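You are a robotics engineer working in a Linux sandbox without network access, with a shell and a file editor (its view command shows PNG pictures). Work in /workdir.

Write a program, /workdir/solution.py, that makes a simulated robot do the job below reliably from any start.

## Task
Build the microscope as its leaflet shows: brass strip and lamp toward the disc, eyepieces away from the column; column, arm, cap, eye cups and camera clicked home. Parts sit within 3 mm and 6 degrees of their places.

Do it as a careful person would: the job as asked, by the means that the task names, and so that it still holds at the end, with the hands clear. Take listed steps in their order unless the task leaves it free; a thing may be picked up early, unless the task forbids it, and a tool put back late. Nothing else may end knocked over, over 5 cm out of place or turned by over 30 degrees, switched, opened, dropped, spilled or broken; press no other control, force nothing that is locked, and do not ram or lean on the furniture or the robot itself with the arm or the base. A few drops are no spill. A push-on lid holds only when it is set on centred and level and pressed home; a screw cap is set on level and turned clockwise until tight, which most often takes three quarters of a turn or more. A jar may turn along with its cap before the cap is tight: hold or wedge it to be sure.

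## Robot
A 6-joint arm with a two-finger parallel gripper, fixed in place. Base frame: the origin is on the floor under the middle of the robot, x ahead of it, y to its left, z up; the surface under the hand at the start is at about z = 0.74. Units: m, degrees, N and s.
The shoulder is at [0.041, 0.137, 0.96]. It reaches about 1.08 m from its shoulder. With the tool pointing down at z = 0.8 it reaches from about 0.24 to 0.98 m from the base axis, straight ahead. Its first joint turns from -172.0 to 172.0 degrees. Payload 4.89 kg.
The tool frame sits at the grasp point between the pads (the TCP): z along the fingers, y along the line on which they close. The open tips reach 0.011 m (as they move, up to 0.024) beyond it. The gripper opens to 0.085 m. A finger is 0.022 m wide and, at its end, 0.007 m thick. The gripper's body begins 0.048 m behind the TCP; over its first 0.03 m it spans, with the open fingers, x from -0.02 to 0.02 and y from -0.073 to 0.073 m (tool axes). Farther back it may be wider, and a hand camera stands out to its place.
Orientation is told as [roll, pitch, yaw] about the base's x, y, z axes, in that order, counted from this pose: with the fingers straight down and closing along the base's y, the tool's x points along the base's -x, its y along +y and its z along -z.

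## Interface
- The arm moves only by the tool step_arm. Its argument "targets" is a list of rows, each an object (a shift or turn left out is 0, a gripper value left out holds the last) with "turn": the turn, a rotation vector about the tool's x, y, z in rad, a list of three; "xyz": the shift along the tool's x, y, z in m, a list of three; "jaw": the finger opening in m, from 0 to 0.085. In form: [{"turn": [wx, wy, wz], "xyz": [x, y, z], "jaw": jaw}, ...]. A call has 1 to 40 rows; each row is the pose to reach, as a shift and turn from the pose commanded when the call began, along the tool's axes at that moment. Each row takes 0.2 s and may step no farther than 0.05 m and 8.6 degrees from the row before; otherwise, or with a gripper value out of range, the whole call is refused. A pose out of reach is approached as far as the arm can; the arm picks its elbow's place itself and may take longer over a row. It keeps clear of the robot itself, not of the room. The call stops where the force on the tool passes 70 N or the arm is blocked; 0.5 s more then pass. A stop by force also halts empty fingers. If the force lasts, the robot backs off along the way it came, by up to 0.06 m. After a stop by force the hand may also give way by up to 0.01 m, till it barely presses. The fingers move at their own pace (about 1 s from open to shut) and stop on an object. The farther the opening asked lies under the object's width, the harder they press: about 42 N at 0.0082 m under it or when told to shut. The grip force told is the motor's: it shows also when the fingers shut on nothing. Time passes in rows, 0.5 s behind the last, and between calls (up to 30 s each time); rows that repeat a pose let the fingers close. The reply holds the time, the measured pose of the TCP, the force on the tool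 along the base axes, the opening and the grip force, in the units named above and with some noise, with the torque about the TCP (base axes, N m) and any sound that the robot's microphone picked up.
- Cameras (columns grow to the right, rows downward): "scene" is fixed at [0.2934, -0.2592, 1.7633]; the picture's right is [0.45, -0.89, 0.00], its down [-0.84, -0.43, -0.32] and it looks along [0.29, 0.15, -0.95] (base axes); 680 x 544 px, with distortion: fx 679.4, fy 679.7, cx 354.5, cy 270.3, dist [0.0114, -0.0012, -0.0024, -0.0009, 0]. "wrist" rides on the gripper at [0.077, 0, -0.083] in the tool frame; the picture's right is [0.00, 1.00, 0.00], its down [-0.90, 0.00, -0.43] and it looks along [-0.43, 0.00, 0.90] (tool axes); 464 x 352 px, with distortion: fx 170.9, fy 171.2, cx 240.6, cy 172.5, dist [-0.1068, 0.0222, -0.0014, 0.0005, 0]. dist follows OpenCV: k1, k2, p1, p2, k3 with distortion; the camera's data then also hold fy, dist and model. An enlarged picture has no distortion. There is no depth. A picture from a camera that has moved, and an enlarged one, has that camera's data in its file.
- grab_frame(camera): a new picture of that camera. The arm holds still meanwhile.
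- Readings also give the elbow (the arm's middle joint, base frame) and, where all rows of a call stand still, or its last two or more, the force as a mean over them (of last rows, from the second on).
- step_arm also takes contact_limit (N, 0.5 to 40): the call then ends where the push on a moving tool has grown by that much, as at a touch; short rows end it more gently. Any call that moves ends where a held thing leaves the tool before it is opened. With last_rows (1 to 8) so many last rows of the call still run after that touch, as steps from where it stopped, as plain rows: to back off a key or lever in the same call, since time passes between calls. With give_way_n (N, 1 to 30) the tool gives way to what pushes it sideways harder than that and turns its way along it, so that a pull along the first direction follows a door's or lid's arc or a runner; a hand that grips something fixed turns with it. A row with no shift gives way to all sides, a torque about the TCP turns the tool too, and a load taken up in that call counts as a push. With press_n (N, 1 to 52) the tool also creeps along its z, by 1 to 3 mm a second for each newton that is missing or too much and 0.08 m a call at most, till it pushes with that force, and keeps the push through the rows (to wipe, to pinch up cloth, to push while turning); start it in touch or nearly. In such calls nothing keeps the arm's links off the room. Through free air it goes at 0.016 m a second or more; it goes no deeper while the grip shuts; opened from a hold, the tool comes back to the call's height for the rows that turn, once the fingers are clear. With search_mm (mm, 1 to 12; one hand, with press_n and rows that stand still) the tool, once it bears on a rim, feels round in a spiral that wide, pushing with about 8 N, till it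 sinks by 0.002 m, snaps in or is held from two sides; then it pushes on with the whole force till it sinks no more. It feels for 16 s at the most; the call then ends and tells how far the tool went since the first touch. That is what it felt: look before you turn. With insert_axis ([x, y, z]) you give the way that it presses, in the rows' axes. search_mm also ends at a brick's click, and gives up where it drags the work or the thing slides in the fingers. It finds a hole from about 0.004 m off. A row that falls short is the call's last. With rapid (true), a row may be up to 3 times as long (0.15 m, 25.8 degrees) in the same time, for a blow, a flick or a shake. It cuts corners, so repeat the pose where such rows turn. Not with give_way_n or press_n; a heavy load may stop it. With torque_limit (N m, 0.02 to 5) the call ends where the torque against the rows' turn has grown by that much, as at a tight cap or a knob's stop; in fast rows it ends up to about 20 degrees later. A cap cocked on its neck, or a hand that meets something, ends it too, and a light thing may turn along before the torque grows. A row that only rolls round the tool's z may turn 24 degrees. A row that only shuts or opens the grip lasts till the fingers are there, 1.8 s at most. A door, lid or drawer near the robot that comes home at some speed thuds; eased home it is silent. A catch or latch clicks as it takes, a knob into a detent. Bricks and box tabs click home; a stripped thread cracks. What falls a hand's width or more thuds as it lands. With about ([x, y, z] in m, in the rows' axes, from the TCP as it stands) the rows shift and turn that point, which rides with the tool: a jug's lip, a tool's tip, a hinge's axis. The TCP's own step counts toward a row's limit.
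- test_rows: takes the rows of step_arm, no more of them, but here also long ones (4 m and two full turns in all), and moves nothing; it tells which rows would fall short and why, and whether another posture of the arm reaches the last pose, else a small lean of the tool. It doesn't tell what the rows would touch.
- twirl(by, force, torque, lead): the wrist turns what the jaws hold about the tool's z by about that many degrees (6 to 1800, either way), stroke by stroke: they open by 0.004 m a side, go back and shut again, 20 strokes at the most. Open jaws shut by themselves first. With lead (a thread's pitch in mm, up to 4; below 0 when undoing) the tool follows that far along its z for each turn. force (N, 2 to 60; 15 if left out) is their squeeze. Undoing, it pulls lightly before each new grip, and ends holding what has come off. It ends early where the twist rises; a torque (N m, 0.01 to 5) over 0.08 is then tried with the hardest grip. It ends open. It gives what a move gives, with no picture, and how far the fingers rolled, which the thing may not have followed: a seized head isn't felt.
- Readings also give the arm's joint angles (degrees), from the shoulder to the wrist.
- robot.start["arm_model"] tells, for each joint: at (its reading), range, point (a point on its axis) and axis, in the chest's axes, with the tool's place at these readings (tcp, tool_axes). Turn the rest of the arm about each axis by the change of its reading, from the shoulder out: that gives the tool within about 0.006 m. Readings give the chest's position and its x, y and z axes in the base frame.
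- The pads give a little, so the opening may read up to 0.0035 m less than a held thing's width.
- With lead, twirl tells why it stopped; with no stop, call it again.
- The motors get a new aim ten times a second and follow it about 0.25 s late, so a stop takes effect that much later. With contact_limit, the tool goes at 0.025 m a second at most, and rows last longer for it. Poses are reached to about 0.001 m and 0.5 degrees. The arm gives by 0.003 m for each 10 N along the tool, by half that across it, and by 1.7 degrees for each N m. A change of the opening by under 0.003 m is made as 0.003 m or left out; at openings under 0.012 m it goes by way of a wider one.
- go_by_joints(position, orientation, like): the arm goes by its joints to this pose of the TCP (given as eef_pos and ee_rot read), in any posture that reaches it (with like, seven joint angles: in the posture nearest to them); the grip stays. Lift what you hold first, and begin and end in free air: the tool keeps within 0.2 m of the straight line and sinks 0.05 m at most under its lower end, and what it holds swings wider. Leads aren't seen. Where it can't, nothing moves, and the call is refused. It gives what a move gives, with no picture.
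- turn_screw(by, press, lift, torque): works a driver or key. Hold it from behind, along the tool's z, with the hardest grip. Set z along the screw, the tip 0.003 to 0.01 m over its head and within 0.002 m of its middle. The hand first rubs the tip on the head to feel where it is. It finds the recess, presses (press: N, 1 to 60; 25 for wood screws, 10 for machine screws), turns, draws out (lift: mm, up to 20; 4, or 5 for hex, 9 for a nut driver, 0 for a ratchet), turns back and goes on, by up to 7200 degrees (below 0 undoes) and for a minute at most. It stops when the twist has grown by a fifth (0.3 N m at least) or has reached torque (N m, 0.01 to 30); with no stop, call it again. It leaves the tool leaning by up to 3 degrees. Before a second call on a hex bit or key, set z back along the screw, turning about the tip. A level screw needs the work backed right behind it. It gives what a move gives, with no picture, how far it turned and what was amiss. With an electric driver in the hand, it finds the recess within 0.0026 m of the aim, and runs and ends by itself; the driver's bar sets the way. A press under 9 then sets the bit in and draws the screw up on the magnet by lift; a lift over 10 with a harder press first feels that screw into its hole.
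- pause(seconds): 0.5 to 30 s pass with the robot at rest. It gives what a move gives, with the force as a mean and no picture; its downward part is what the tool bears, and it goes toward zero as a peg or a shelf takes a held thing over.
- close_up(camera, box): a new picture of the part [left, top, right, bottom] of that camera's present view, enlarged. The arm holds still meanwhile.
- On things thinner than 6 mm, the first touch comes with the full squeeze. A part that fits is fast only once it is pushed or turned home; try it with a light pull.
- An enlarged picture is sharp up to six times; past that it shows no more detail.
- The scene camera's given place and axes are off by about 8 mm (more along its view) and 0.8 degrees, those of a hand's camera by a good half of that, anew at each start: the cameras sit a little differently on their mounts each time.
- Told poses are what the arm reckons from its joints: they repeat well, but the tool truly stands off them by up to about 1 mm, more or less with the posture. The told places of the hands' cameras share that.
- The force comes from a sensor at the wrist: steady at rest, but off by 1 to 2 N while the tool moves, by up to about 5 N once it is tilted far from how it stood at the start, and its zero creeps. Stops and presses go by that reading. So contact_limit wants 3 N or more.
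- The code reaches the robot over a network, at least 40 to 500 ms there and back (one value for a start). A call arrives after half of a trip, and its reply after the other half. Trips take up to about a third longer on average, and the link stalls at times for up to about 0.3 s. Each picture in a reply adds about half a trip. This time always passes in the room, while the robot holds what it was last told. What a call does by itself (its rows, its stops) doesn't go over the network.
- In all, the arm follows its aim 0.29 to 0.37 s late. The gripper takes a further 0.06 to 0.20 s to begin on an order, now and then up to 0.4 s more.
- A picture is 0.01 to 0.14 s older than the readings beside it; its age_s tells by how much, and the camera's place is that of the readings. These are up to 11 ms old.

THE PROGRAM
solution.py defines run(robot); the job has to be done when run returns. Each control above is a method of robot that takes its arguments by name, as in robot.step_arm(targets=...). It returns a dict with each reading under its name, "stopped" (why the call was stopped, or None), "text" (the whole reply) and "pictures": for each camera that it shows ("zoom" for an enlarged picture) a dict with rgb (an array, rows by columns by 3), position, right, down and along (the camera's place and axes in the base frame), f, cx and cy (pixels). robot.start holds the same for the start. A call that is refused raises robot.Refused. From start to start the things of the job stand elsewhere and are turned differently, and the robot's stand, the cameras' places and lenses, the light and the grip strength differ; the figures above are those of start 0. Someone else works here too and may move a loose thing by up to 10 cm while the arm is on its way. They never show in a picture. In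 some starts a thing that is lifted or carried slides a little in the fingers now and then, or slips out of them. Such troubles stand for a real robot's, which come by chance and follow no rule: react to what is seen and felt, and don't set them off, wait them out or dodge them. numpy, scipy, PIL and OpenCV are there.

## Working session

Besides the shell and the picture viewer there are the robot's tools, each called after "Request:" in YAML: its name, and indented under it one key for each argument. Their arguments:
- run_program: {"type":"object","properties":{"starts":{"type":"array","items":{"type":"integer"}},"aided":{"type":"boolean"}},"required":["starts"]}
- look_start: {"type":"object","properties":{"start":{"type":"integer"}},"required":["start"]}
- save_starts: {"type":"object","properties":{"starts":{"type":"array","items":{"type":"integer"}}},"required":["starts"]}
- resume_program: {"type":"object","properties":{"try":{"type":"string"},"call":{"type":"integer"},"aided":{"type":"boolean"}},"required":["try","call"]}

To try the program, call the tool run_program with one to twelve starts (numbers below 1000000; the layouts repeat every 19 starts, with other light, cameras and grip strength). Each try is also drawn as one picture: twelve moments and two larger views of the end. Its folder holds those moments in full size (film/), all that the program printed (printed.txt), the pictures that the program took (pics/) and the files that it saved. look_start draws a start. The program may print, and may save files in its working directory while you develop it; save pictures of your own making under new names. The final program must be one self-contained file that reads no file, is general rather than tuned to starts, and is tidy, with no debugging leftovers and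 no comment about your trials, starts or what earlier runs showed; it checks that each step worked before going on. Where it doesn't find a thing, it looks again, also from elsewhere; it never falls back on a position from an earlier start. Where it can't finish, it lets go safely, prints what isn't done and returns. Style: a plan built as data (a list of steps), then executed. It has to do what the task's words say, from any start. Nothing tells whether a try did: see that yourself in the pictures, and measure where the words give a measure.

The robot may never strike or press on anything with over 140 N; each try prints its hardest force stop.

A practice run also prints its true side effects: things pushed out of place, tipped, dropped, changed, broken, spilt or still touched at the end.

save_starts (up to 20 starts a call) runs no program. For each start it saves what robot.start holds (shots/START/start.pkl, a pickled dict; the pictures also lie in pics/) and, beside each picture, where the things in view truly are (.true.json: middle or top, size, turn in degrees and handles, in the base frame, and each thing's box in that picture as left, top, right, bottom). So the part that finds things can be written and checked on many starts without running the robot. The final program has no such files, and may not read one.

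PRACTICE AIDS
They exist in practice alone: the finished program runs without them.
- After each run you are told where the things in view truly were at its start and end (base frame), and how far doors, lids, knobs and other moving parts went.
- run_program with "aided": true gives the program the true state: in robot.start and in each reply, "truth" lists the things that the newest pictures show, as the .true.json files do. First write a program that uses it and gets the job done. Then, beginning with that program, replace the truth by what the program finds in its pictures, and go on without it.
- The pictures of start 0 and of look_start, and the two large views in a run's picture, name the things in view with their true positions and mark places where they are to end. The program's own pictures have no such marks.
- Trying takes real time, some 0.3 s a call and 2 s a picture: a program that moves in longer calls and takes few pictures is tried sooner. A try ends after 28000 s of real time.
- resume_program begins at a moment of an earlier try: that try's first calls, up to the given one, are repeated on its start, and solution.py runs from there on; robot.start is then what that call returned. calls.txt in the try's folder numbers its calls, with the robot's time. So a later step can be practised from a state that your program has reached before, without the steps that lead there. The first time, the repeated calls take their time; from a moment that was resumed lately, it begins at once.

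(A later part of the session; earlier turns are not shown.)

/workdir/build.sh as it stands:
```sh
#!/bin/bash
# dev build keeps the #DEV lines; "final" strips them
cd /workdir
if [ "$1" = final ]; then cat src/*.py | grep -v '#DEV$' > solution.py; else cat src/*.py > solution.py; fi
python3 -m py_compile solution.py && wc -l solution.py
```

Request:
run_program:
  starts: [9,14]
  aided: true

```text
start 9: the program ran to its end; ended at 324 s after 157 calls; force stops 0; side effects: none; picture: runs/028_start9/film.png
truly, at the start (base frame, m): microscope foot middle [0.573, -0.073, 0.773], turned -100.0 degrees; black stage disc middle [0.428, 0.26, 0.753], turned -20.0 degrees; spot lamp middle [0.711, 0.238, 0.752], turned 144.0 degrees; black spacer sleeve middle [0.525, 0.183, 0.77], turned 176.0 degrees; zoom body middle [0.394, -0.199, 0.783], turned 23.0 degrees; binocular head middle [0.492, -0.245, 0.788], turned -90.0 degrees; eyepiece middle [0.564, -0.302, 0.769], turned 31.0 degrees; eyepiece middle [0.618, -0.436, 0.769], turned 87.0 degrees; silver camera adapter middle [0.476, -0.325, 0.768], turned 67.0 degrees; square column middle [0.631, 0.19, 0.843], turned -90.0 degrees; focus arm middle [0.543, 0.09, 0.769], turned -90.0 degrees; column cap middle [0.428, 0.135, 0.756], turned 178.0 degrees; grey eye cup middle [0.559, -0.366, 0.755], turned -61.0 degrees; grey eye cup middle [0.551, -0.42, 0.755], turned 90.0 degrees; blue camera middle [0.492, -0.403, 0.768], turned -98.0 degrees; address label middle [0.499, -0.55, 0.815], turned -90.0 degrees
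truly, at the end (base frame, m): microscope foot middle [0.573, -0.073, 0.773], turned -100.0 degrees; black stage disc middle [0.553, -0.07, 0.769], turned -77.0 degrees; spot lamp middle [0.543, -0.13, 0.799], turned -99.0 degrees; black spacer sleeve middle [0.525, 0.183, 0.77], turned 176.0 degrees; zoom body middle [0.394, -0.199, 0.783], turned 23.0 degrees; binocular head middle [0.492, -0.245, 0.788], turned -90.0 degrees; eyepiece middle [0.564, -0.302, 0.769], turned 31.0 degrees; eyepiece middle [0.618, -0.436, 0.769], turned 87.0 degrees; silver camera adapter middle [0.476, -0.325, 0.768], turned 67.0 degrees; square column middle [0.631, 0.19, 0.843], turned -90.0 degrees; focus arm middle [0.543, 0.09, 0.769], turned -90.0 degrees; column cap middle [0.428, 0.135, 0.756], turned 178.0 degrees; grey eye cup middle [0.627, -0.365, 0.755], turned -54.0 degrees; grey eye cup middle [0.551, -0.42, 0.755], turned 90.0 degrees; blue camera middle [0.492, -0.403, 0.768], turned -98.0 degrees; green work board middle [0.536, -0.08, 0.757], turned -90.0 degrees
shoved eye cup [ 0.56 -0.37  0.75] [ 0.63 -0.36  0.76]
shoved lamp [0.71 0.24 0.75] [0.69 0.29 0.75]
The microscope is built.

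start 14: the program ran to its end; ended at 253 s after 137 calls; force stops 0; side effects: none; picture: runs/028_start14/film.png
truly, at the start (base frame, m): microscope foot middle [0.556, -0.03, 0.773], turned -90.0 degrees; black stage disc middle [0.461, 0.305, 0.753], turned -90.0 degrees; spot lamp middle [0.725, 0.202, 0.75], turned -106.0 degrees; black spacer sleeve middle [0.563, 0.377, 0.762], turned 121.0 degrees; zoom body middle [0.718, -0.174, 0.779], turned 116.0 degrees; binocular head middle [0.514, -0.165, 0.788], turned 175.0 degrees; eyepiece middle [0.644, -0.297, 0.769], turned -70.0 degrees; eyepiece middle [0.631, -0.36, 0.769], turned -90.0 degrees; silver camera adapter middle [0.49, -0.295, 0.768], turned -180.0 degrees; square column middle [0.631, 0.24, 0.843], turned -90.0 degrees; focus arm middle [0.491, 0.143, 0.769], turned -95.0 degrees; column cap middle [0.456, 0.23, 0.756], turned -90.0 degrees; grey eye cup middle [0.582, -0.281, 0.755], turned -53.0 degrees; grey eye cup middle [0.524, -0.36, 0.755], turned -18.0 degrees; blue camera middle [0.453, -0.355, 0.768], turned -99.0 degrees; folded orange t-shirt middle [0.559, 0.586, 0.769], turned -89.0 degrees
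truly, at the end (base frame, m): microscope foot middle [0.556, -0.03, 0.773], turned -90.0 degrees; black stage disc middle [0.536, -0.03, 0.769], turned -149.0 degrees; spot lamp middle [0.536, -0.091, 0.799], turned -90.0 degrees; black spacer sleeve middle [0.563, 0.377, 0.762], turned 121.0 degrees; zoom body middle [0.718, -0.174, 0.779], turned 116.0 degrees; binocular head middle [0.514, -0.165, 0.788], turned 175.0 degrees; eyepiece middle [0.644, -0.297, 0.769], turned -70.0 degrees; eyepiece middle [0.631, -0.36, 0.769], turned -90.0 degrees; silver camera adapter middle [0.49, -0.295, 0.768], turned -180.0 degrees; square column middle [0.631, 0.24, 0.843], turned -90.0 degrees; focus arm middle [0.491, 0.142, 0.769], turned -95.0 degrees; column cap middle [0.456, 0.23, 0.756], turned -90.0 degrees; grey eye cup middle [0.582, -0.281, 0.755], turned -53.0 degrees; grey eye cup middle [0.469, -0.398, 0.755], turned -24.0 degrees; blue camera middle [0.453, -0.355, 0.768], turned -99.0 degrees; green work board middle [0.536, -0.03, 0.757], turned -90.0 degrees
shoved eye cup [ 0.52 -0.36  0.75] [ 0.47 -0.4   0.75]
shoved lamp [0.73 0.2  0.75] [0.72 0.21 0.75]
The microscope is built.
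```

```bash
cd /workdir && ./build.sh final && rm -rf tmp/src_028 && cp -r src tmp/src_028 && grep -nE "DEV|log\(|snap\(|[^_]show\(|_time|pickle|open\(|truth|#" solution.py | grep -v "^[0-9]*:# -----" | head -30; md5sum solution.py
```

```text
2265 solution.py
23:# Poses (4 x 4 matrices)
99:# Shapes
268:# The kit (mm; each part's z is its axis, with the origin at its underside)
433:# The robot: hand, kinematics and motion
643:# Pictures from the hand camera
751:# Fitting a shape to the edges in pictures
892:# Searching pictures for a shape
913:    ratio = np.log((rgb + 4) / (view.source.green + 4))
1035:# What stands on the table
1320:# Planning grasps and ways
1610:# The plan
1665:# Carrying it out
1700:    # Moving and looking
1758:    # Getting to know the table
1839:    # Taking a part
2009:    # Building it in
2188:    # Checking and squaring what is built
a6c44cc31949343f4a7e0012960d21e3  solution.py
```

Request:
run_program:
  starts: [190,191,192,193,194,195,196,197,198,199]

```text
start 190: the program ran to its end; ended at 774 s after 412 calls; force stops 0; side effects: none; picture: runs/029_start190/film.png
truly, at the start (base frame, m): microscope foot middle [0.556, -0.13, 0.773], turned -90.0 degrees; black stage disc middle [0.461, 0.205, 0.753], turned -90.0 degrees; spot lamp middle [0.697, 0.285, 0.775], turned -33.0 degrees; black spacer sleeve middle [0.555, 0.229, 0.77], turned 3.0 degrees; zoom body middle [0.66, -0.276, 0.783], turned -42.0 degrees; binocular head middle [0.492, -0.295, 0.788], turned -90.0 degrees; eyepiece middle [0.577, -0.348, 0.769], turned 47.0 degrees; eyepiece middle [0.631, -0.46, 0.769], turned -90.0 degrees; silver camera adapter middle [0.47, -0.374, 0.768], turned -99.0 degrees; square column middle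 [0.631, 0.14, 0.843], turned -90.0 degrees; focus arm middle [0.544, 0.04, 0.769], turned -90.0 degrees; column cap middle [0.475, 0.137, 0.756], turned -78.0 degrees; grey eye cup middle [0.659, -0.363, 0.755], turned 109.0 degrees; grey eye cup middle [0.562, -0.437, 0.755], turned 63.0 degrees; blue camera middle [0.456, -0.465, 0.768], turned -90.0 degrees; address label middle [0.499, -0.6, 0.815], turned -90.0 degrees
truly, at the end (base frame, m): microscope foot middle [0.556, -0.13, 0.773], turned -90.0 degrees; black stage disc middle [0.536, -0.13, 0.769], turned -105.0 degrees; spot lamp middle [0.536, -0.192, 0.799], turned -90.0 degrees; black spacer sleeve middle [0.631, -0.13, 0.82], turned -91.0 degrees; zoom body middle [0.536, -0.128, 0.861], turned -38.0 degrees; binocular head middle [0.531, -0.128, 0.921], turned -91.0 degrees; eyepiece middle [0.51, -0.097, 0.955], turned 67.0 degrees; eyepiece middle [0.51, -0.159, 0.955], turned -89.0 degrees; silver camera adapter middle [0.548, -0.128, 0.951], turned -42.0 degrees; square column middle [0.631, -0.13, 0.859], turned -91.0 degrees; focus arm middle [0.579, -0.129, 0.864], turned -91.0 degrees; column cap middle [0.631, -0.13, 0.954], turned -91.0 degrees; grey eye cup middle [0.498, -0.097, 0.976], turned 110.0 degrees; grey eye cup middle [0.497, -0.159, 0.976], turned 68.0 degrees; blue camera middle [0.548, -0.128, 0.986], turned 0.0 degrees; green work board middle [0.536, -0.13, 0.757], turned -90.0 degrees
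The microscope is built.

start 191: the program ran to its end; ended at 769 s after 385 calls; force stops 0; side effects: none; picture: runs/029_start191/film.png
truly, at the start (base frame, m): microscope foot middle [0.656, -0.13, 0.773], turned -90.0 degrees; black stage disc middle [0.561, 0.205, 0.753], turned -90.0 degrees; spot lamp middle [0.82, 0.121, 0.753], turned 158.0 degrees; black spacer sleeve middle [0.492, 0.264, 0.767], turned -109.0 degrees; zoom body middle [0.724, -0.267, 0.783], turned 11.0 degrees; binocular head middle [0.532, -0.317, 0.788], turned -5.0 degrees; eyepiece middle [0.756, -0.354, 0.769], turned 108.0 degrees; eyepiece middle [0.765, -0.494, 0.769], turned 120.0 degrees; silver camera adapter middle [0.701, -0.362, 0.768], turned 157.0 degrees; square column middle [0.731, 0.14, 0.843], turned -90.0 degrees; focus arm middle [0.644, 0.04, 0.769], turned -90.0 degrees; column cap middle [0.556, 0.13, 0.756], turned -90.0 degrees; grey eye cup middle [0.604, -0.388, 0.755], turned 90.0 degrees; grey eye cup middle [0.669, -0.489, 0.755], turned -103.0 degrees; blue camera middle [0.571, -0.471, 0.768], turned 151.0 degrees; green work board middle [0.636, -0.13, 0.757], turned -90.0 degrees
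truly, at the end (base frame, m): microscope foot middle [0.656, -0.13, 0.773], turned -90.0 degrees; black stage disc middle [0.636, -0.131, 0.769], turned -137.0 degrees; spot lamp middle [0.636, -0.192, 0.799], turned -91.0 degrees; black spacer sleeve middle [0.731, -0.131, 0.82], turned -180.0 degrees; zoom body middle [0.637, -0.131, 0.861], turned 13.0 degrees; binocular head middle [0.632, -0.131, 0.921], turned -89.0 degrees; eyepiece middle [0.611, -0.162, 0.955], turned 109.0 degrees; eyepiece middle [0.61, -0.1, 0.955], turned 137.0 degrees; silver camera adapter middle [0.648, -0.13, 0.951], turned -167.0 degrees; square column middle [0.731, -0.13, 0.859], turned -90.0 degrees; focus arm middle [0.679, -0.13, 0.864], turned -90.0 degrees; column cap middle [0.731, -0.13, 0.954], turned -90.0 degrees; grey eye cup middle [0.598, -0.1, 0.976], turned 106.0 degrees; grey eye cup middle [0.599, -0.162, 0.976], turned -70.0 degrees; blue camera middle [0.648, -0.13, 0.986], turned -179.0 degrees; green work board middle [0.636, -0.13, 0.757], turned -90.0 degrees
focus arm: the focus arm did not go home
The microscope is built.

start 192: the program ran to its end; ended at 648 s after 346 calls; force stops 0; side effects: none; picture: runs/029_start192/film.png
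truly, at the start (base frame, m): microscope foot middle [0.556, 0.02, 0.773], turned -90.0 degrees; black stage disc middle [0.461, 0.355, 0.753], turned -90.0 degrees; spot lamp middle [0.7, 0.4, 0.775], turned -23.0 degrees; black spacer sleeve middle [0.547, 0.435, 0.762], turned -10.0 degrees; zoom body middle [0.68, -0.187, 0.783], turned 64.0 degrees; binocular head middle [0.438, -0.144, 0.788], turned -10.0 degrees; eyepiece middle [0.602, -0.197, 0.769], turned 136.0 degrees; eyepiece middle [0.614, -0.327, 0.769], turned -68.0 degrees; silver camera adapter middle [0.456, -0.24, 0.768], turned -90.0 degrees; square column middle [0.631, 0.29, 0.843], turned -90.0 degrees; focus arm middle [0.473, 0.197, 0.769], turned 99.0 degrees; column cap middle [0.441, 0.281, 0.756], turned 140.0 degrees; grey eye cup middle [0.576, -0.271, 0.755], turned 109.0 degrees; grey eye cup middle [0.551, -0.32, 0.755], turned 90.0 degrees; blue camera middle [0.456, -0.315, 0.768], turned -90.0 degrees; folded orange t-shirt middle [0.559, 0.636, 0.769], turned -89.0 degrees
truly, at the end (base frame, m): microscope foot middle [0.557, 0.02, 0.773], turned -90.0 degrees; black stage disc middle [0.537, 0.02, 0.769], turned -151.0 degrees; spot lamp middle [0.537, -0.041, 0.799], turned -90.0 degrees; black spacer sleeve middle [0.631, 0.021, 0.82], turned -90.0 degrees; zoom body middle [0.537, 0.021, 0.861], turned 79.0 degrees; binocular head middle [0.533, 0.021, 0.921], turned -90.0 degrees; eyepiece middle [0.511, 0.052, 0.955], turned 147.0 degrees; eyepiece middle [0.511, -0.01, 0.955], turned -41.0 degrees; silver camera adapter middle [0.549, 0.021, 0.951], turned -45.0 degrees; square column middle [0.632, 0.02, 0.859], turned -90.0 degrees; focus arm middle [0.579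, 0.021, 0.864], turned -90.0 degrees; column cap middle [0.632, 0.02, 0.954], turned 90.0 degrees; grey eye cup middle [0.499, 0.052, 0.976], turned 171.0 degrees; grey eye cup middle [0.499, -0.011, 0.976], turned 131.0 degrees; blue camera middle [0.549, 0.021, 0.986], turned 0.0 degrees; green work board middle [0.536, 0.02, 0.757], turned -90.0 degrees
The microscope is built.

start 193: the program ran to its end; ended at 876 s after 430 calls; force stops 0; side effects: none; picture: runs/029_start193/film.png
truly, at the start (base frame, m): microscope foot middle [0.556, -0.13, 0.773], turned -90.0 degrees; black stage disc middle [0.478, 0.219, 0.753], turned 50.0 degrees; spot lamp middle [0.663, 0.241, 0.783], turned -114.0 degrees; black spacer sleeve middle [0.373, 0.165, 0.767], turned -142.0 degrees; zoom body middle [0.412, -0.285, 0.783], turned 84.0 degrees; binocular head middle [0.492, -0.295, 0.788], turned -90.0 degrees; eyepiece middle [0.467, -0.392, 0.769], turned 119.0 degrees; eyepiece middle [0.59, -0.484, 0.769], turned -169.0 degrees; silver camera adapter middle [0.568, -0.331, 0.768], turned 174.0 degrees; square column middle [0.631, 0.14, 0.843], turned -90.0 degrees; focus arm middle [0.544, 0.04, 0.769], turned -90.0 degrees; column cap middle [0.456, 0.13, 0.756], turned -90.0 degrees; grey eye cup middle [0.65, -0.325, 0.755], turned 39.0 degrees; grey eye cup middle [0.546, -0.401, 0.755], turned 69.0 degrees; blue camera middle [0.456, -0.465, 0.768], turned -90.0 degrees; green work board middle [0.536, -0.13, 0.757], turned -90.0 degrees
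truly, at the end (base frame, m): microscope foot middle [0.557, -0.13, 0.773], turned -90.0 degrees; black stage disc middle [0.536, -0.13, 0.769], turned 5.0 degrees; zoom body middle [0.537, -0.13, 0.861], turned 89.0 degrees; binocular head middle [0.532, -0.13, 0.921], turned -89.0 degrees; eyepiece middle [0.51, -0.099, 0.955], turned 132.0 degrees; eyepiece middle [0.512, -0.161, 0.955], turned -167.0 degrees; silver camera adapter middle [0.549, -0.129, 0.951], turned -86.0 degrees; square column middle [0.632, -0.13, 0.859], turned -90.0 degrees; focus arm middle [0.579, -0.13, 0.864], turned -90.0 degrees; column cap middle [0.632, -0.13, 0.954], turned -90.0 degrees; grey eye cup middle [0.498, -0.1, 0.976], turned 51.0 degrees; grey eye cup middle [0.5, -0.162, 0.976], turned 69.0 degrees; blue camera middle [0.549, -0.129, 0.986], turned 2.0 degrees; green work board middle [0.536, -0.13, 0.757], turned -90.0 degrees; microscope leaflet middle [0.822, -0.217, 0.873], turned -91.0 degrees
camera adapter: the camera adapter is no longer where it was
The microscope is built.

start 194: the program ran to its end; ended at 711 s after 392 calls; force stops 0; side effects: none; picture: runs/029_start194/film.png
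truly, at the start (base frame, m): microscope foot middle [0.614, -0.035, 0.773], turned -91.0 degrees; black stage disc middle [0.524, 0.301, 0.753], turned -91.0 degrees; spot lamp middle [0.751, 0.367, 0.775], turned -164.0 degrees; black spacer sleeve middle [0.556, 0.383, 0.762], turned 156.0 degrees; zoom body middle [0.705, -0.17, 0.783], turned 4.0 degrees; binocular head middle [0.502, -0.208, 0.788], turned -125.0 degrees; eyepiece middle [0.674, -0.3, 0.769], turned 84.0 degrees; eyepiece middle [0.618, -0.248, 0.769], turned 9.0 degrees; silver camera adapter middle [0.654, -0.39, 0.768], turned -82.0 degrees; square column middle [0.693, 0.234, 0.843], turned -91.0 degrees; focus arm middle [0.604, 0.135, 0.769], turned -91.0 degrees; column cap middle [0.549, 0.218, 0.756], turned -39.0 degrees; grey eye cup middle [0.559, -0.311, 0.755], turned -109.0 degrees; grey eye cup middle [0.604, -0.375, 0.755], turned 89.0 degrees; blue camera middle [0.509, -0.369, 0.768], turned -91.0 degrees; address label middle [0.549, -0.5, 0.815], turned -90.0 degrees
truly, at the end (base frame, m): microscope foot middle [0.615, -0.035, 0.773], turned -91.0 degrees; black stage disc middle [0.595, -0.035, 0.769], turned -134.0 degrees; spot lamp middle [0.594, -0.096, 0.799], turned -90.0 degrees; black spacer sleeve middle [0.69, -0.036, 0.82], turned 89.0 degrees; zoom body middle [0.595, -0.036, 0.861], turned 16.0 degrees; binocular head middle [0.59, -0.035, 0.921], turned -91.0 degrees; eyepiece middle [0.568, -0.066, 0.955], turned 88.0 degrees; eyepiece middle [0.569, -0.004, 0.955], turned 30.0 degrees; silver camera adapter middle [0.607, -0.035, 0.951], turned -33.0 degrees; square column middle [0.69, -0.036, 0.859], turned -91.0 degrees; focus arm middle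 [0.637, -0.036, 0.864], turned -90.0 degrees; column cap middle [0.69, -0.036, 0.954], turned -90.0 degrees; grey eye cup middle [0.556, -0.065, 0.976], turned -71.0 degrees; grey eye cup middle [0.557, -0.004, 0.976], turned 128.0 degrees; blue camera middle [0.607, -0.035, 0.986], turned -1.0 degrees; green work board middle [0.594, -0.035, 0.757], turned -91.0 degrees
The microscope is built.

start 195: the program ran to its end; ended at 705 s after 363 calls; force stops 0; side effects: none; picture: runs/029_start195/film.png
truly, at the start (base frame, m): microscope foot middle [0.671, -0.008, 0.773], turned 92.0 degrees; black stage disc middle [0.561, 0.305, 0.753], turned -90.0 degrees; spot lamp middle [0.711, 0.384, 0.775], turned 36.0 degrees; black spacer sleeve middle [0.502, 0.125, 0.77], turned -61.0 degrees; zoom body middle [0.492, -0.14, 0.783], turned 139.0 degrees; binocular head middle [0.608, -0.18, 0.788], turned -12.0 degrees; eyepiece middle [0.696, -0.227, 0.769], turned -93.0 degrees; eyepiece middle [0.745, -0.24, 0.769], turned -10.0 degrees; silver camera adapter middle [0.598, -0.257, 0.768], turned 90.0 degrees; square column middle [0.731, 0.24, 0.843], turned -90.0 degrees; focus arm middle [0.644, 0.14, 0.769], turned -90.0 degrees; column cap middle [0.556, 0.23, 0.756], turned -90.0 degrees; grey eye cup middle [0.746, -0.395, 0.755], turned -146.0 degrees; grey eye cup middle [0.634, -0.341, 0.755], turned 122.0 degrees; blue camera middle [0.556, -0.365, 0.768], turned -90.0 degrees; green work board middle [0.636, -0.03, 0.757], turned -90.0 degrees
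truly, at the end (base frame, m): microscope foot middle [0.671, -0.008, 0.773], turned 92.0 degrees; black stage disc middle [0.69, -0.007, 0.769], turned -130.0 degrees; spot lamp middle [0.689, 0.054, 0.799], turned 92.0 degrees; black spacer sleeve middle [0.596, -0.01, 0.821], turned -87.0 degrees; zoom body middle [0.691, -0.007, 0.861], turned 116.0 degrees; binocular head middle [0.695, -0.007, 0.921], turned 91.0 degrees; eyepiece middle [0.717, -0.037, 0.955], turned -75.0 degrees; eyepiece middle [0.716, 0.024, 0.955], turned 20.0 degrees; silver camera adapter middle [0.679, -0.007, 0.951], turned 138.0 degrees; square column middle [0.596, -0.01, 0.859], turned 92.0 degrees; focus arm middle [0.649, -0.008, 0.864], turned 92.0 degrees; column cap middle [0.596, -0.01, 0.954], turned -86.0 degrees; grey eye cup middle [0.728, 0.025, 0.976], turned -99.0 degrees; grey eye cup middle [0.729, -0.037, 0.976], turned 133.0 degrees; blue camera middle [0.679, -0.007, 0.986], turned 1.0 degrees; green work board middle [0.636, -0.03, 0.757], turned -90.0 degrees
The microscope is built.

start 196: the program ran to its end; ended at 689 s after 369 calls; force stops 0; side effects: none; picture: runs/029_start196/film.png
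truly, at the start (base frame, m): microscope foot middle [0.556, -0.13, 0.773], turned -90.0 degrees; black stage disc middle [0.444, 0.195, 0.753], turned 170.0 degrees; spot lamp middle [0.62, 0.284, 0.775], turned -8.0 degrees; black spacer sleeve middle [0.412, 0.283, 0.762], turned 124.0 degrees; zoom body middle [0.724, -0.305, 0.778], turned 104.0 degrees; binocular head middle [0.458, -0.287, 0.788], turned -30.0 degrees; eyepiece middle [0.583, -0.49, 0.769], turned -117.0 degrees; eyepiece middle [0.655, -0.43, 0.769], turned -120.0 degrees; silver camera adapter middle [0.456, -0.39, 0.768], turned -90.0 degrees; square column middle [0.631, 0.14, 0.843], turned -90.0 degrees; focus arm middle [0.544, 0.04, 0.769], turned -90.0 degrees; column cap middle [0.475, 0.115, 0.756], turned 104.0 degrees; grey eye cup middle [0.58, -0.419, 0.755], turned 34.0 degrees; grey eye cup middle [0.512, -0.461, 0.755], turned 156.0 degrees; blue camera middle [0.456, -0.465, 0.768], turned -90.0 degrees; green work board middle [0.536, -0.13, 0.757], turned -90.0 degrees
truly, at the end (base frame, m): microscope foot middle [0.557, -0.13, 0.773], turned -90.0 degrees; black stage disc middle [0.536, -0.13, 0.769], turned 139.0 degrees; zoom body middle [0.537, -0.129, 0.861], turned 62.0 degrees; binocular head middle [0.532, -0.129, 0.921], turned -90.0 degrees; eyepiece middle [0.511, -0.16, 0.955], turned -100.0 degrees; eyepiece middle [0.511, -0.098, 0.955], turned -106.0 degrees; silver camera adapter middle [0.549, -0.129, 0.951], turned -28.0 degrees; square column middle [0.632, -0.13, 0.859], turned -91.0 degrees; focus arm middle [0.579, -0.129, 0.864], turned -91.0 degrees; column cap middle [0.632, -0.13, 0.954], turned 89.0 degrees; grey eye cup middle [0.499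, -0.098, 0.976], turned 35.0 degrees; grey eye cup middle [0.499, -0.16, 0.976], turned 128.0 degrees; blue camera middle [0.549, -0.129, 0.986], turned 0.0 degrees; green work board middle [0.536, -0.13, 0.757], turned -90.0 degrees; microscope leaflet middle [0.846, -0.21, 0.873], turned -90.0 degrees
The microscope is built.

start 197: the program ran to its end; ended at 794 s after 360 calls; force stops 0; side effects: none; picture: runs/029_start197/film.png
truly, at the start (base frame, m): microscope foot middle [0.505, -0.028, 0.773], turned -90.0 degrees; black stage disc middle [0.384, 0.324, 0.753], turned 91.0 degrees; spot lamp middle [0.659, 0.14, 0.775], turned 132.0 degrees; black spacer sleeve middle [0.338, 0.215, 0.77], turned 18.0 degrees; zoom body middle [0.622, -0.179, 0.783], turned 126.0 degrees; binocular head middle [0.414, -0.191, 0.788], turned -120.0 degrees; eyepiece middle [0.58, -0.288, 0.769], turned -90.0 degrees; eyepiece middle [0.556, -0.379, 0.769], turned 59.0 degrees; silver camera adapter middle [0.503, -0.247, 0.768], turned 166.0 degrees; square column middle [0.579, 0.242, 0.843], turned -90.0 degrees; focus arm middle [0.412, 0.132, 0.769], turned 83.0 degrees; column cap middle [0.451, 0.261, 0.756], turned -22.0 degrees; grey eye cup middle [0.445, -0.307, 0.755], turned -170.0 degrees; grey eye cup middle [0.5, -0.368, 0.755], turned 90.0 degrees; blue camera middle [0.405, -0.363, 0.768], turned -90.0 degrees; green work board middle [0.485, -0.028, 0.757], turned -90.0 degrees
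truly, at the end (base frame, m): microscope foot middle [0.506, -0.028, 0.773], turned -90.0 degrees; black stage disc middle [0.486, -0.029, 0.769], turned 31.0 degrees; zoom body middle [0.486, -0.029, 0.861], turned 142.0 degrees; binocular head middle [0.482, -0.029, 0.921], turned -89.0 degrees; eyepiece middle [0.461, -0.06, 0.955], turned -88.0 degrees; eyepiece middle [0.46, 0.002, 0.955], turned 88.0 degrees; silver camera adapter middle [0.498, -0.028, 0.951], turned -146.0 degrees; square column middle [0.581, -0.028, 0.859], turned -90.0 degrees; focus arm middle [0.528, -0.028, 0.864], turned -90.0 degrees; column cap middle [0.581, -0.028, 0.954], turned -1.0 degrees; grey eye cup middle [0.449, -0.06, 0.976], turned -135.0 degrees; grey eye cup middle [0.448, 0.001, 0.976], turned 106.0 degrees; blue camera middle [0.498, -0.028, 0.986], turned 2.0 degrees; green work board middle [0.485, -0.028, 0.757], turned -90.0 degrees; microscope leaflet middle [0.784, -0.118, 0.873], turned -89.0 degrees
focus arm: the focus arm did not go home
The microscope is built.

start 198: the program ran to its end; ended at 692 s after 382 calls; force stops 0; side effects: none; picture: runs/029_start198/film.png
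truly, at the start (base frame, m): microscope foot middle [0.656, -0.03, 0.773], turned -90.0 degrees; black stage disc middle [0.561, 0.305, 0.753], turned -90.0 degrees; spot lamp middle [0.774, 0.09, 0.783], turned 124.0 degrees; black spacer sleeve middle [0.63, 0.38, 0.762], turned -60.0 degrees; zoom body middle [0.775, -0.175, 0.783], turned 139.0 degrees; binocular head middle [0.612, -0.228, 0.788], turned -2.0 degrees; eyepiece middle [0.731, -0.29, 0.769], turned -90.0 degrees; eyepiece middle [0.731, -0.36, 0.769], turned -90.0 degrees; silver camera adapter middle [0.556, -0.29, 0.768], turned -90.0 degrees; square column middle [0.731, 0.24, 0.843], turned -90.0 degrees; focus arm middle [0.644, 0.14, 0.769], turned -90.0 degrees; column cap middle [0.556, 0.23, 0.756], turned -90.0 degrees; grey eye cup middle [0.676, -0.311, 0.755], turned 128.0 degrees; grey eye cup middle [0.657, -0.393, 0.755], turned -168.0 degrees; blue camera middle [0.556, -0.365, 0.768], turned -90.0 degrees
truly, at the end (base frame, m): microscope foot middle [0.656, -0.03, 0.773], turned -90.0 degrees; black stage disc middle [0.637, -0.03, 0.769], turned -132.0 degrees; zoom body middle [0.637, -0.03, 0.861], turned 157.0 degrees; binocular head middle [0.632, -0.03, 0.921], turned -89.0 degrees; eyepiece middle [0.612, -0.061, 0.955], turned -88.0 degrees; eyepiece middle [0.61, 0.0, 0.955], turned -75.0 degrees; silver camera adapter middle [0.649, -0.03, 0.951], turned -44.0 degrees; square column middle [0.731, -0.03, 0.859], turned -90.0 degrees; focus arm middle [0.679, -0.03, 0.864], turned -90.0 degrees; column cap middle [0.731, -0.03, 0.954], turned -90.0 degrees; grey eye cup middle [0.598, 0.0, 0.976], turned 126.0 degrees; grey eye cup middle [0.6, -0.062, 0.976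], turned -119.0 degrees; blue camera middle [0.648, -0.03, 0.986], turned 1.0 degrees; green work board middle [0.636, -0.03, 0.757], turned -90.0 degrees; microscope leaflet middle [0.949, -0.156, 0.873], turned -97.0 degrees
left eye cup: the eye cup is no longer where it was
The microscope is built.

start 199: the program did not end by itself; ended at 42 s after 32 calls; force stops 0; side effects: none; picture: runs/029_start199/film.png
truly, at the start (base frame, m): microscope foot middle [0.573, -0.073, 0.773], turned -100.0 degrees; black stage disc middle [0.428, 0.26, 0.753], turned -20.0 degrees; spot lamp middle [0.711, 0.238, 0.752], turned 144.0 degrees; black spacer sleeve middle [0.525, 0.183, 0.77], turned 176.0 degrees; zoom body middle [0.394, -0.199, 0.783], turned 23.0 degrees; binocular head middle [0.492, -0.245, 0.788], turned -90.0 degrees; eyepiece middle [0.564, -0.302, 0.769], turned 31.0 degrees; eyepiece middle [0.618, -0.436, 0.769], turned 87.0 degrees; silver camera adapter middle [0.476, -0.325, 0.768], turned 67.0 degrees; square column middle [0.631, 0.19, 0.843], turned -90.0 degrees; focus arm middle [0.543, 0.09, 0.769], turned -90.0 degrees; column cap middle [0.428, 0.135, 0.756], turned 178.0 degrees; grey eye cup middle [0.559, -0.366, 0.755], turned -61.0 degrees; grey eye cup middle [0.551, -0.42, 0.755], turned 90.0 degrees; blue camera middle [0.492, -0.403, 0.768], turned -98.0 degrees; green work board middle [0.536, -0.08, 0.757], turned -90.0 degrees
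truly, at the end (base frame, m): microscope foot middle [0.573, -0.073, 0.773], turned -100.0 degrees; black stage disc middle [0.428, 0.26, 0.753], turned -20.0 degrees; spot lamp middle [0.711, 0.238, 0.752], turned 144.0 degrees; black spacer sleeve middle [0.525, 0.183, 0.77], turned 176.0 degrees; zoom body middle [0.394, -0.199, 0.783], turned 23.0 degrees; binocular head middle [0.492, -0.245, 0.788], turned -90.0 degrees; eyepiece middle [0.564, -0.302, 0.769], turned 31.0 degrees; eyepiece middle [0.618, -0.436, 0.769], turned 87.0 degrees; silver camera adapter middle [0.476, -0.325, 0.768], turned 67.0 degrees; square column middle [0.631, 0.19, 0.843], turned -90.0 degrees; focus arm middle [0.543, 0.09, 0.769], turned -90.0 degrees; column cap middle [0.428, 0.135, 0.756], turned 178.0 degrees; grey eye cup middle [0.559, -0.366, 0.755], turned -61.0 degrees; grey eye cup middle [0.551, -0.42, 0.755], turned 90.0 degrees; blue camera middle [0.492, -0.403, 0.768], turned -98.0 degrees; green work board middle [0.536, -0.08, 0.757], turned -90.0 degrees
```

```bash
cd /workdir; ls -la --time-style=full-iso runs/029_start199 runs/029_start198 | head -30; cat runs/029_start199/printed.txt; tail -8 runs/029_start199/calls.txt; ls runs/029_start199/pics | tail -5; free -m; nproc; cat /sys/fs/cgroup/memory.max /sys/fs/cgroup/memory.peak /sys/fs/cgroup/memory.events 2>/dev/null; dmesg 2>/dev/null | tail -5; ps aux | head -20
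```

```text
runs/029_start198:
total 1432
drwxr-xr-x   4 agent agent    4096 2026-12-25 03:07:19.640466679 +0000 .
drwxr-xr-x 104 agent agent    4096 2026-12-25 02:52:06.412507691 +0000 ..
-rw-r--r--   1 agent agent    7866 1970-01-01 00:00:00.000000000 +0000 calls.txt
drwxr-xr-x   2 agent agent    4096 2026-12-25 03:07:19.500466685 +0000 film
-rw-r--r--   1 agent agent 1313163 1970-01-01 00:00:00.000000000 +0000 film.png
drwxr-xr-x   2 agent agent   12288 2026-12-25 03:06:54.970244989 +0000 pics
-rw-r--r--   1 agent agent      77 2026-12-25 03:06:56.836467703 +0000 printed.txt
-rw-r--r--   1 agent agent  111724 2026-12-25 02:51:05.657593465 +0000 solution.py

runs/029_start199:
total 1364
drwxr-xr-x   4 agent agent    4096 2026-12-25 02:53:49.220503074 +0000 .
drwxr-xr-x 104 agent agent    4096 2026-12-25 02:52:06.412507691 +0000 ..
-rw-r--r--   1 agent agent     591 1970-01-01 00:00:00.000000000 +0000 calls.txt
drwxr-xr-x   2 agent agent    4096 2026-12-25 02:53:48.776503094 +0000 film
-rw-r--r--   1 agent agent 1259299 1970-01-01 00:00:00.000000000 +0000 film.png
drwxr-xr-x   2 agent agent    4096 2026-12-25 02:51:51.616508355 +0000 pics
-rw-r--r--   1 agent agent       0 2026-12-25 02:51:06.363530507 +0000 printed.txt
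-rw-r--r--   1 agent agent  111724 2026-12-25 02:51:06.044499219 +0000 solution.py
25 27.4 s close_up
26 31.6 s step_arm
27 31.6 s close_up
28 31.8 s close_up
29 36.0 s step_arm
30 36.0 s close_up
31 41.6 s step_arm
32 41.7 s close_up
031_zoom.png
034_zoom.json
034_zoom.png
037_zoom.json
037_zoom.png
               total        used        free      shared  buff/cache   available
Mem:            3984         365        3570          13         276        3619
Swap:              0           0           0
2
USER       PID %CPU %MEM    VSZ   RSS TTY      STAT START   TIME COMMAND
root         1  0.5  0.3  66620 14216 ?        S<Ll Dec24   3:41 /process_api --firecracker-init --addr 0.0.0.0:2024 --max-ws-buffer-size 32768 --block-local-connections --log-vsock-port 5002 --control-vsock-port 5001 --listen-vsock-port 2024 --tcp-readiness-only --auth-required
root         2  0.0  0.0      0     0 ?        S    Dec24   0:00 [kthreadd]
root         3  0.0  0.0      0     0 ?        S    Dec24   0:00 [pool_workqueue_release]
root         4  0.0  0.0      0     0 ?        I<   Dec24   0:00 [kworker/R-rcu_gp]
root         5  0.0  0.0      0     0 ?        I<   Dec24   0:00 [kworker/R-sync_wq]
root         6  0.0  0.0      0     0 ?        I<   Dec24   0:00 [kworker/R-kvfree_rcu_reclaim]
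root         7  0.0  0.0      0     0 ?        I<   Dec24   0:00 [kworker/R-slub_flushwq]
root         8  0.0  0.0      0     0 ?        I<   Dec24   0:00 [kworker/R-netns]
root        10  0.0  0.0      0     0 ?        I<   Dec24   0:00 [kworker/0:0H-kblockd]
root        13  0.0  0.0      0     0 ?        I<   Dec24   0:00 [kworker/R-mm_percpu_wq]
root        14  0.0  0.0      0     0 ?        S    Dec24   0:00 [ksoftirqd/0]
root        15  0.0  0.0      0     0 ?        I    Dec24   0:03 [rcu_preempt]
root        16  0.0  0.0      0     0 ?        S    Dec24   0:00 [rcu_exp_par_gp_kthread_worker/0]
root        17  0.0  0.0      0     0 ?        S    Dec24   0:00 [rcu_exp_gp_kthread_worker]
root        18  0.0  0.0      0     0 ?        S    Dec24   0:00 [migration/0]
root        19  0.0  0.0      0     0 ?        I<   Dec24   0:00 [kworker/R-vmap_drain]
root        20  0.0  0.0      0     0 ?        I<   Dec24   0:00 [kworker/R-vmap_drain_helpers]
root        21  0.0  0.0      0     0 ?        S    Dec24   0:00 [cpuhp/0]
root        22  0.0  0.0      0     0 ?        S    Dec24   0:00 [cpuhp/1]
```

Request:
run_program:
  starts: [191,197,199]

```text
start 191: the program ran to its end; ended at 753 s after 364 calls; force stops 0; side effects: none; picture: runs/030_start191/film.png
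truly, at the start (base frame, m): microscope foot middle [0.656, -0.13, 0.773], turned -90.0 degrees; black stage disc middle [0.561, 0.205, 0.753], turned -90.0 degrees; spot lamp middle [0.82, 0.121, 0.753], turned 158.0 degrees; black spacer sleeve middle [0.492, 0.264, 0.767], turned -109.0 degrees; zoom body middle [0.724, -0.267, 0.783], turned 11.0 degrees; binocular head middle [0.532, -0.317, 0.788], turned -5.0 degrees; eyepiece middle [0.756, -0.354, 0.769], turned 108.0 degrees; eyepiece middle [0.765, -0.494, 0.769], turned 120.0 degrees; silver camera adapter middle [0.701, -0.362, 0.768], turned 157.0 degrees; square column middle [0.731, 0.14, 0.843], turned -90.0 degrees; focus arm middle [0.644, 0.04, 0.769], turned -90.0 degrees; column cap middle [0.556, 0.13, 0.756], turned -90.0 degrees; grey eye cup middle [0.604, -0.388, 0.755], turned 90.0 degrees; grey eye cup middle [0.669, -0.489, 0.755], turned -103.0 degrees; blue camera middle [0.571, -0.471, 0.768], turned 151.0 degrees; green work board middle [0.636, -0.13, 0.757], turned -90.0 degrees
truly, at the end (base frame, m): microscope foot middle [0.656, -0.13, 0.773], turned -90.0 degrees; black stage disc middle [0.636, -0.13, 0.769], turned -134.0 degrees; spot lamp middle [0.636, -0.192, 0.799], turned -90.0 degrees; black spacer sleeve middle [0.731, -0.131, 0.82], turned 180.0 degrees; zoom body middle [0.636, -0.131, 0.861], turned 7.0 degrees; binocular head middle [0.632, -0.13, 0.921], turned -89.0 degrees; eyepiece middle [0.61, -0.1, 0.955], turned 115.0 degrees; eyepiece middle [0.611, -0.162, 0.955], turned 136.0 degrees; silver camera adapter middle [0.648, -0.13, 0.951], turned -167.0 degrees; square column middle [0.731, -0.131, 0.859], turned -90.0 degrees; focus arm middle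 [0.678, -0.131, 0.864], turned -90.0 degrees; column cap middle [0.731, -0.131, 0.954], turned -90.0 degrees; grey eye cup middle [0.598, -0.1, 0.976], turned 105.0 degrees; grey eye cup middle [0.599, -0.162, 0.976], turned -71.0 degrees; blue camera middle [0.648, -0.13, 0.986], turned -179.0 degrees; green work board middle [0.636, -0.13, 0.757], turned -90.0 degrees
The microscope is built.

start 197: the program ran to its end; ended at 763 s after 346 calls; force stops 0; side effects: none; picture: runs/030_start197/film.png
truly, at the start (base frame, m): microscope foot middle [0.505, -0.028, 0.773], turned -90.0 degrees; black stage disc middle [0.384, 0.324, 0.753], turned 91.0 degrees; spot lamp middle [0.659, 0.14, 0.775], turned 132.0 degrees; black spacer sleeve middle [0.338, 0.215, 0.77], turned 18.0 degrees; zoom body middle [0.622, -0.179, 0.783], turned 126.0 degrees; binocular head middle [0.414, -0.191, 0.788], turned -120.0 degrees; eyepiece middle [0.58, -0.288, 0.769], turned -90.0 degrees; eyepiece middle [0.556, -0.379, 0.769], turned 59.0 degrees; silver camera adapter middle [0.503, -0.247, 0.768], turned 166.0 degrees; square column middle [0.579, 0.242, 0.843], turned -90.0 degrees; focus arm middle [0.412, 0.132, 0.769], turned 83.0 degrees; column cap middle [0.451, 0.261, 0.756], turned -22.0 degrees; grey eye cup middle [0.445, -0.307, 0.755], turned -170.0 degrees; grey eye cup middle [0.5, -0.368, 0.755], turned 90.0 degrees; blue camera middle [0.405, -0.363, 0.768], turned -90.0 degrees; green work board middle [0.485, -0.028, 0.757], turned -90.0 degrees
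truly, at the end (base frame, m): microscope foot middle [0.505, -0.028, 0.773], turned -90.0 degrees; black stage disc middle [0.485, -0.029, 0.769], turned 33.0 degrees; zoom body middle [0.486, -0.027, 0.861], turned 144.0 degrees; binocular head middle [0.481, -0.027, 0.921], turned -89.0 degrees; eyepiece middle [0.459, 0.003, 0.955], turned -77.0 degrees; eyepiece middle [0.461, -0.058, 0.955], turned 74.0 degrees; silver camera adapter middle [0.498, -0.027, 0.951], turned -145.0 degrees; square column middle [0.58, -0.028, 0.859], turned -90.0 degrees; focus arm middle [0.528, -0.028, 0.864], turned -90.0 degrees; column cap middle [0.58, -0.028, 0.954], turned -1.0 degrees; grey eye cup middle [0.448, -0.059, 0.976], turned -135.0 degrees; grey eye cup middle [0.447, 0.003, 0.976], turned 116.0 degrees; blue camera middle [0.498, -0.027, 0.986], turned 1.0 degrees; green work board middle [0.485, -0.028, 0.757], turned -90.0 degrees; microscope leaflet middle [0.784, -0.118, 0.873], turned -89.0 degrees
The microscope is built.

start 199: the program ran to its end; ended at 650 s after 360 calls; force stops 0; side effects: none; picture: runs/030_start199/film.png
truly, at the start (base frame, m): microscope foot middle [0.573, -0.073, 0.773], turned -100.0 degrees; black stage disc middle [0.428, 0.26, 0.753], turned -20.0 degrees; spot lamp middle [0.711, 0.238, 0.752], turned 144.0 degrees; black spacer sleeve middle [0.525, 0.183, 0.77], turned 176.0 degrees; zoom body middle [0.394, -0.199, 0.783], turned 23.0 degrees; binocular head middle [0.492, -0.245, 0.788], turned -90.0 degrees; eyepiece middle [0.564, -0.302, 0.769], turned 31.0 degrees; eyepiece middle [0.618, -0.436, 0.769], turned 87.0 degrees; silver camera adapter middle [0.476, -0.325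, 0.768], turned 67.0 degrees; square column middle [0.631, 0.19, 0.843], turned -90.0 degrees; focus arm middle [0.543, 0.09, 0.769], turned -90.0 degrees; column cap middle [0.428, 0.135, 0.756], turned 178.0 degrees; grey eye cup middle [0.559, -0.366, 0.755], turned -61.0 degrees; grey eye cup middle [0.551, -0.42, 0.755], turned 90.0 degrees; blue camera middle [0.492, -0.403, 0.768], turned -98.0 degrees; green work board middle [0.536, -0.08, 0.757], turned -90.0 degrees
truly, at the end (base frame, m): microscope foot middle [0.573, -0.073, 0.773], turned -100.0 degrees; black stage disc middle [0.553, -0.07, 0.769], turned -73.0 degrees; spot lamp middle [0.544, -0.13, 0.799], turned -100.0 degrees; black spacer sleeve middle [0.647, -0.086, 0.82], turned 80.0 degrees; zoom body middle [0.554, -0.069, 0.861], turned 2.0 degrees; binocular head middle [0.549, -0.069, 0.921], turned -98.0 degrees; eyepiece middle [0.533, -0.035, 0.955], turned 60.0 degrees; eyepiece middle [0.524, -0.096, 0.955], turned 112.0 degrees; silver camera adapter middle [0.565, -0.071, 0.951], turned 118.0 degrees; square column middle [0.647, -0.085, 0.859], turned -100.0 degrees; focus arm middle [0.595, -0.076, 0.864], turned -100.0 degrees; column cap middle [0.647, -0.085, 0.954], turned 170.0 degrees; grey eye cup middle [0.521, -0.034, 0.976], turned 17.0 degrees; grey eye cup middle [0.512, -0.095, 0.976], turned 96.0 degrees; blue camera middle [0.565, -0.071, 0.986], turned -8.0 degrees; green work board middle [0.536, -0.08, 0.757], turned -90.0 degrees
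The microscope is built.
```

```bash
cd /workdir; cat tmp/watch.txt | tail -5; ls runs | tail -5; wc -l src/*.py solution.py; cat build.sh; free -m; nproc
```

```text
029_start198
029_start199
030_start191
030_start197
030_start199
     8 src/00_header.py
    18 src/05_dev.py
   256 src/10_geometry.py
   165 src/20_parts.py
   213 src/30_robot.py
   110 src/40_views.py
   144 src/50_fit.py
   148 src/55_search.py
   288 src/58_scene.py
   290 src/60_planning.py
   693 src/70_job.py
  2333 solution.py
  4666 total
#!/bin/bash
# dev build keeps the #DEV lines; "final" strips them
cd /workdir
if [ "$1" = final ]; then cat src/*.py | grep -v '#DEV$' > solution.py; else cat src/*.py > solution.py; fi
python3 -m py_compile solution.py && wc -l solution.py
               total        used        free      shared  buff/cache   available
Mem:            3984         394        3082          13         761        3590
Swap:              0           0           0
2cat: tmp/watch.txt: No such file or directory
```

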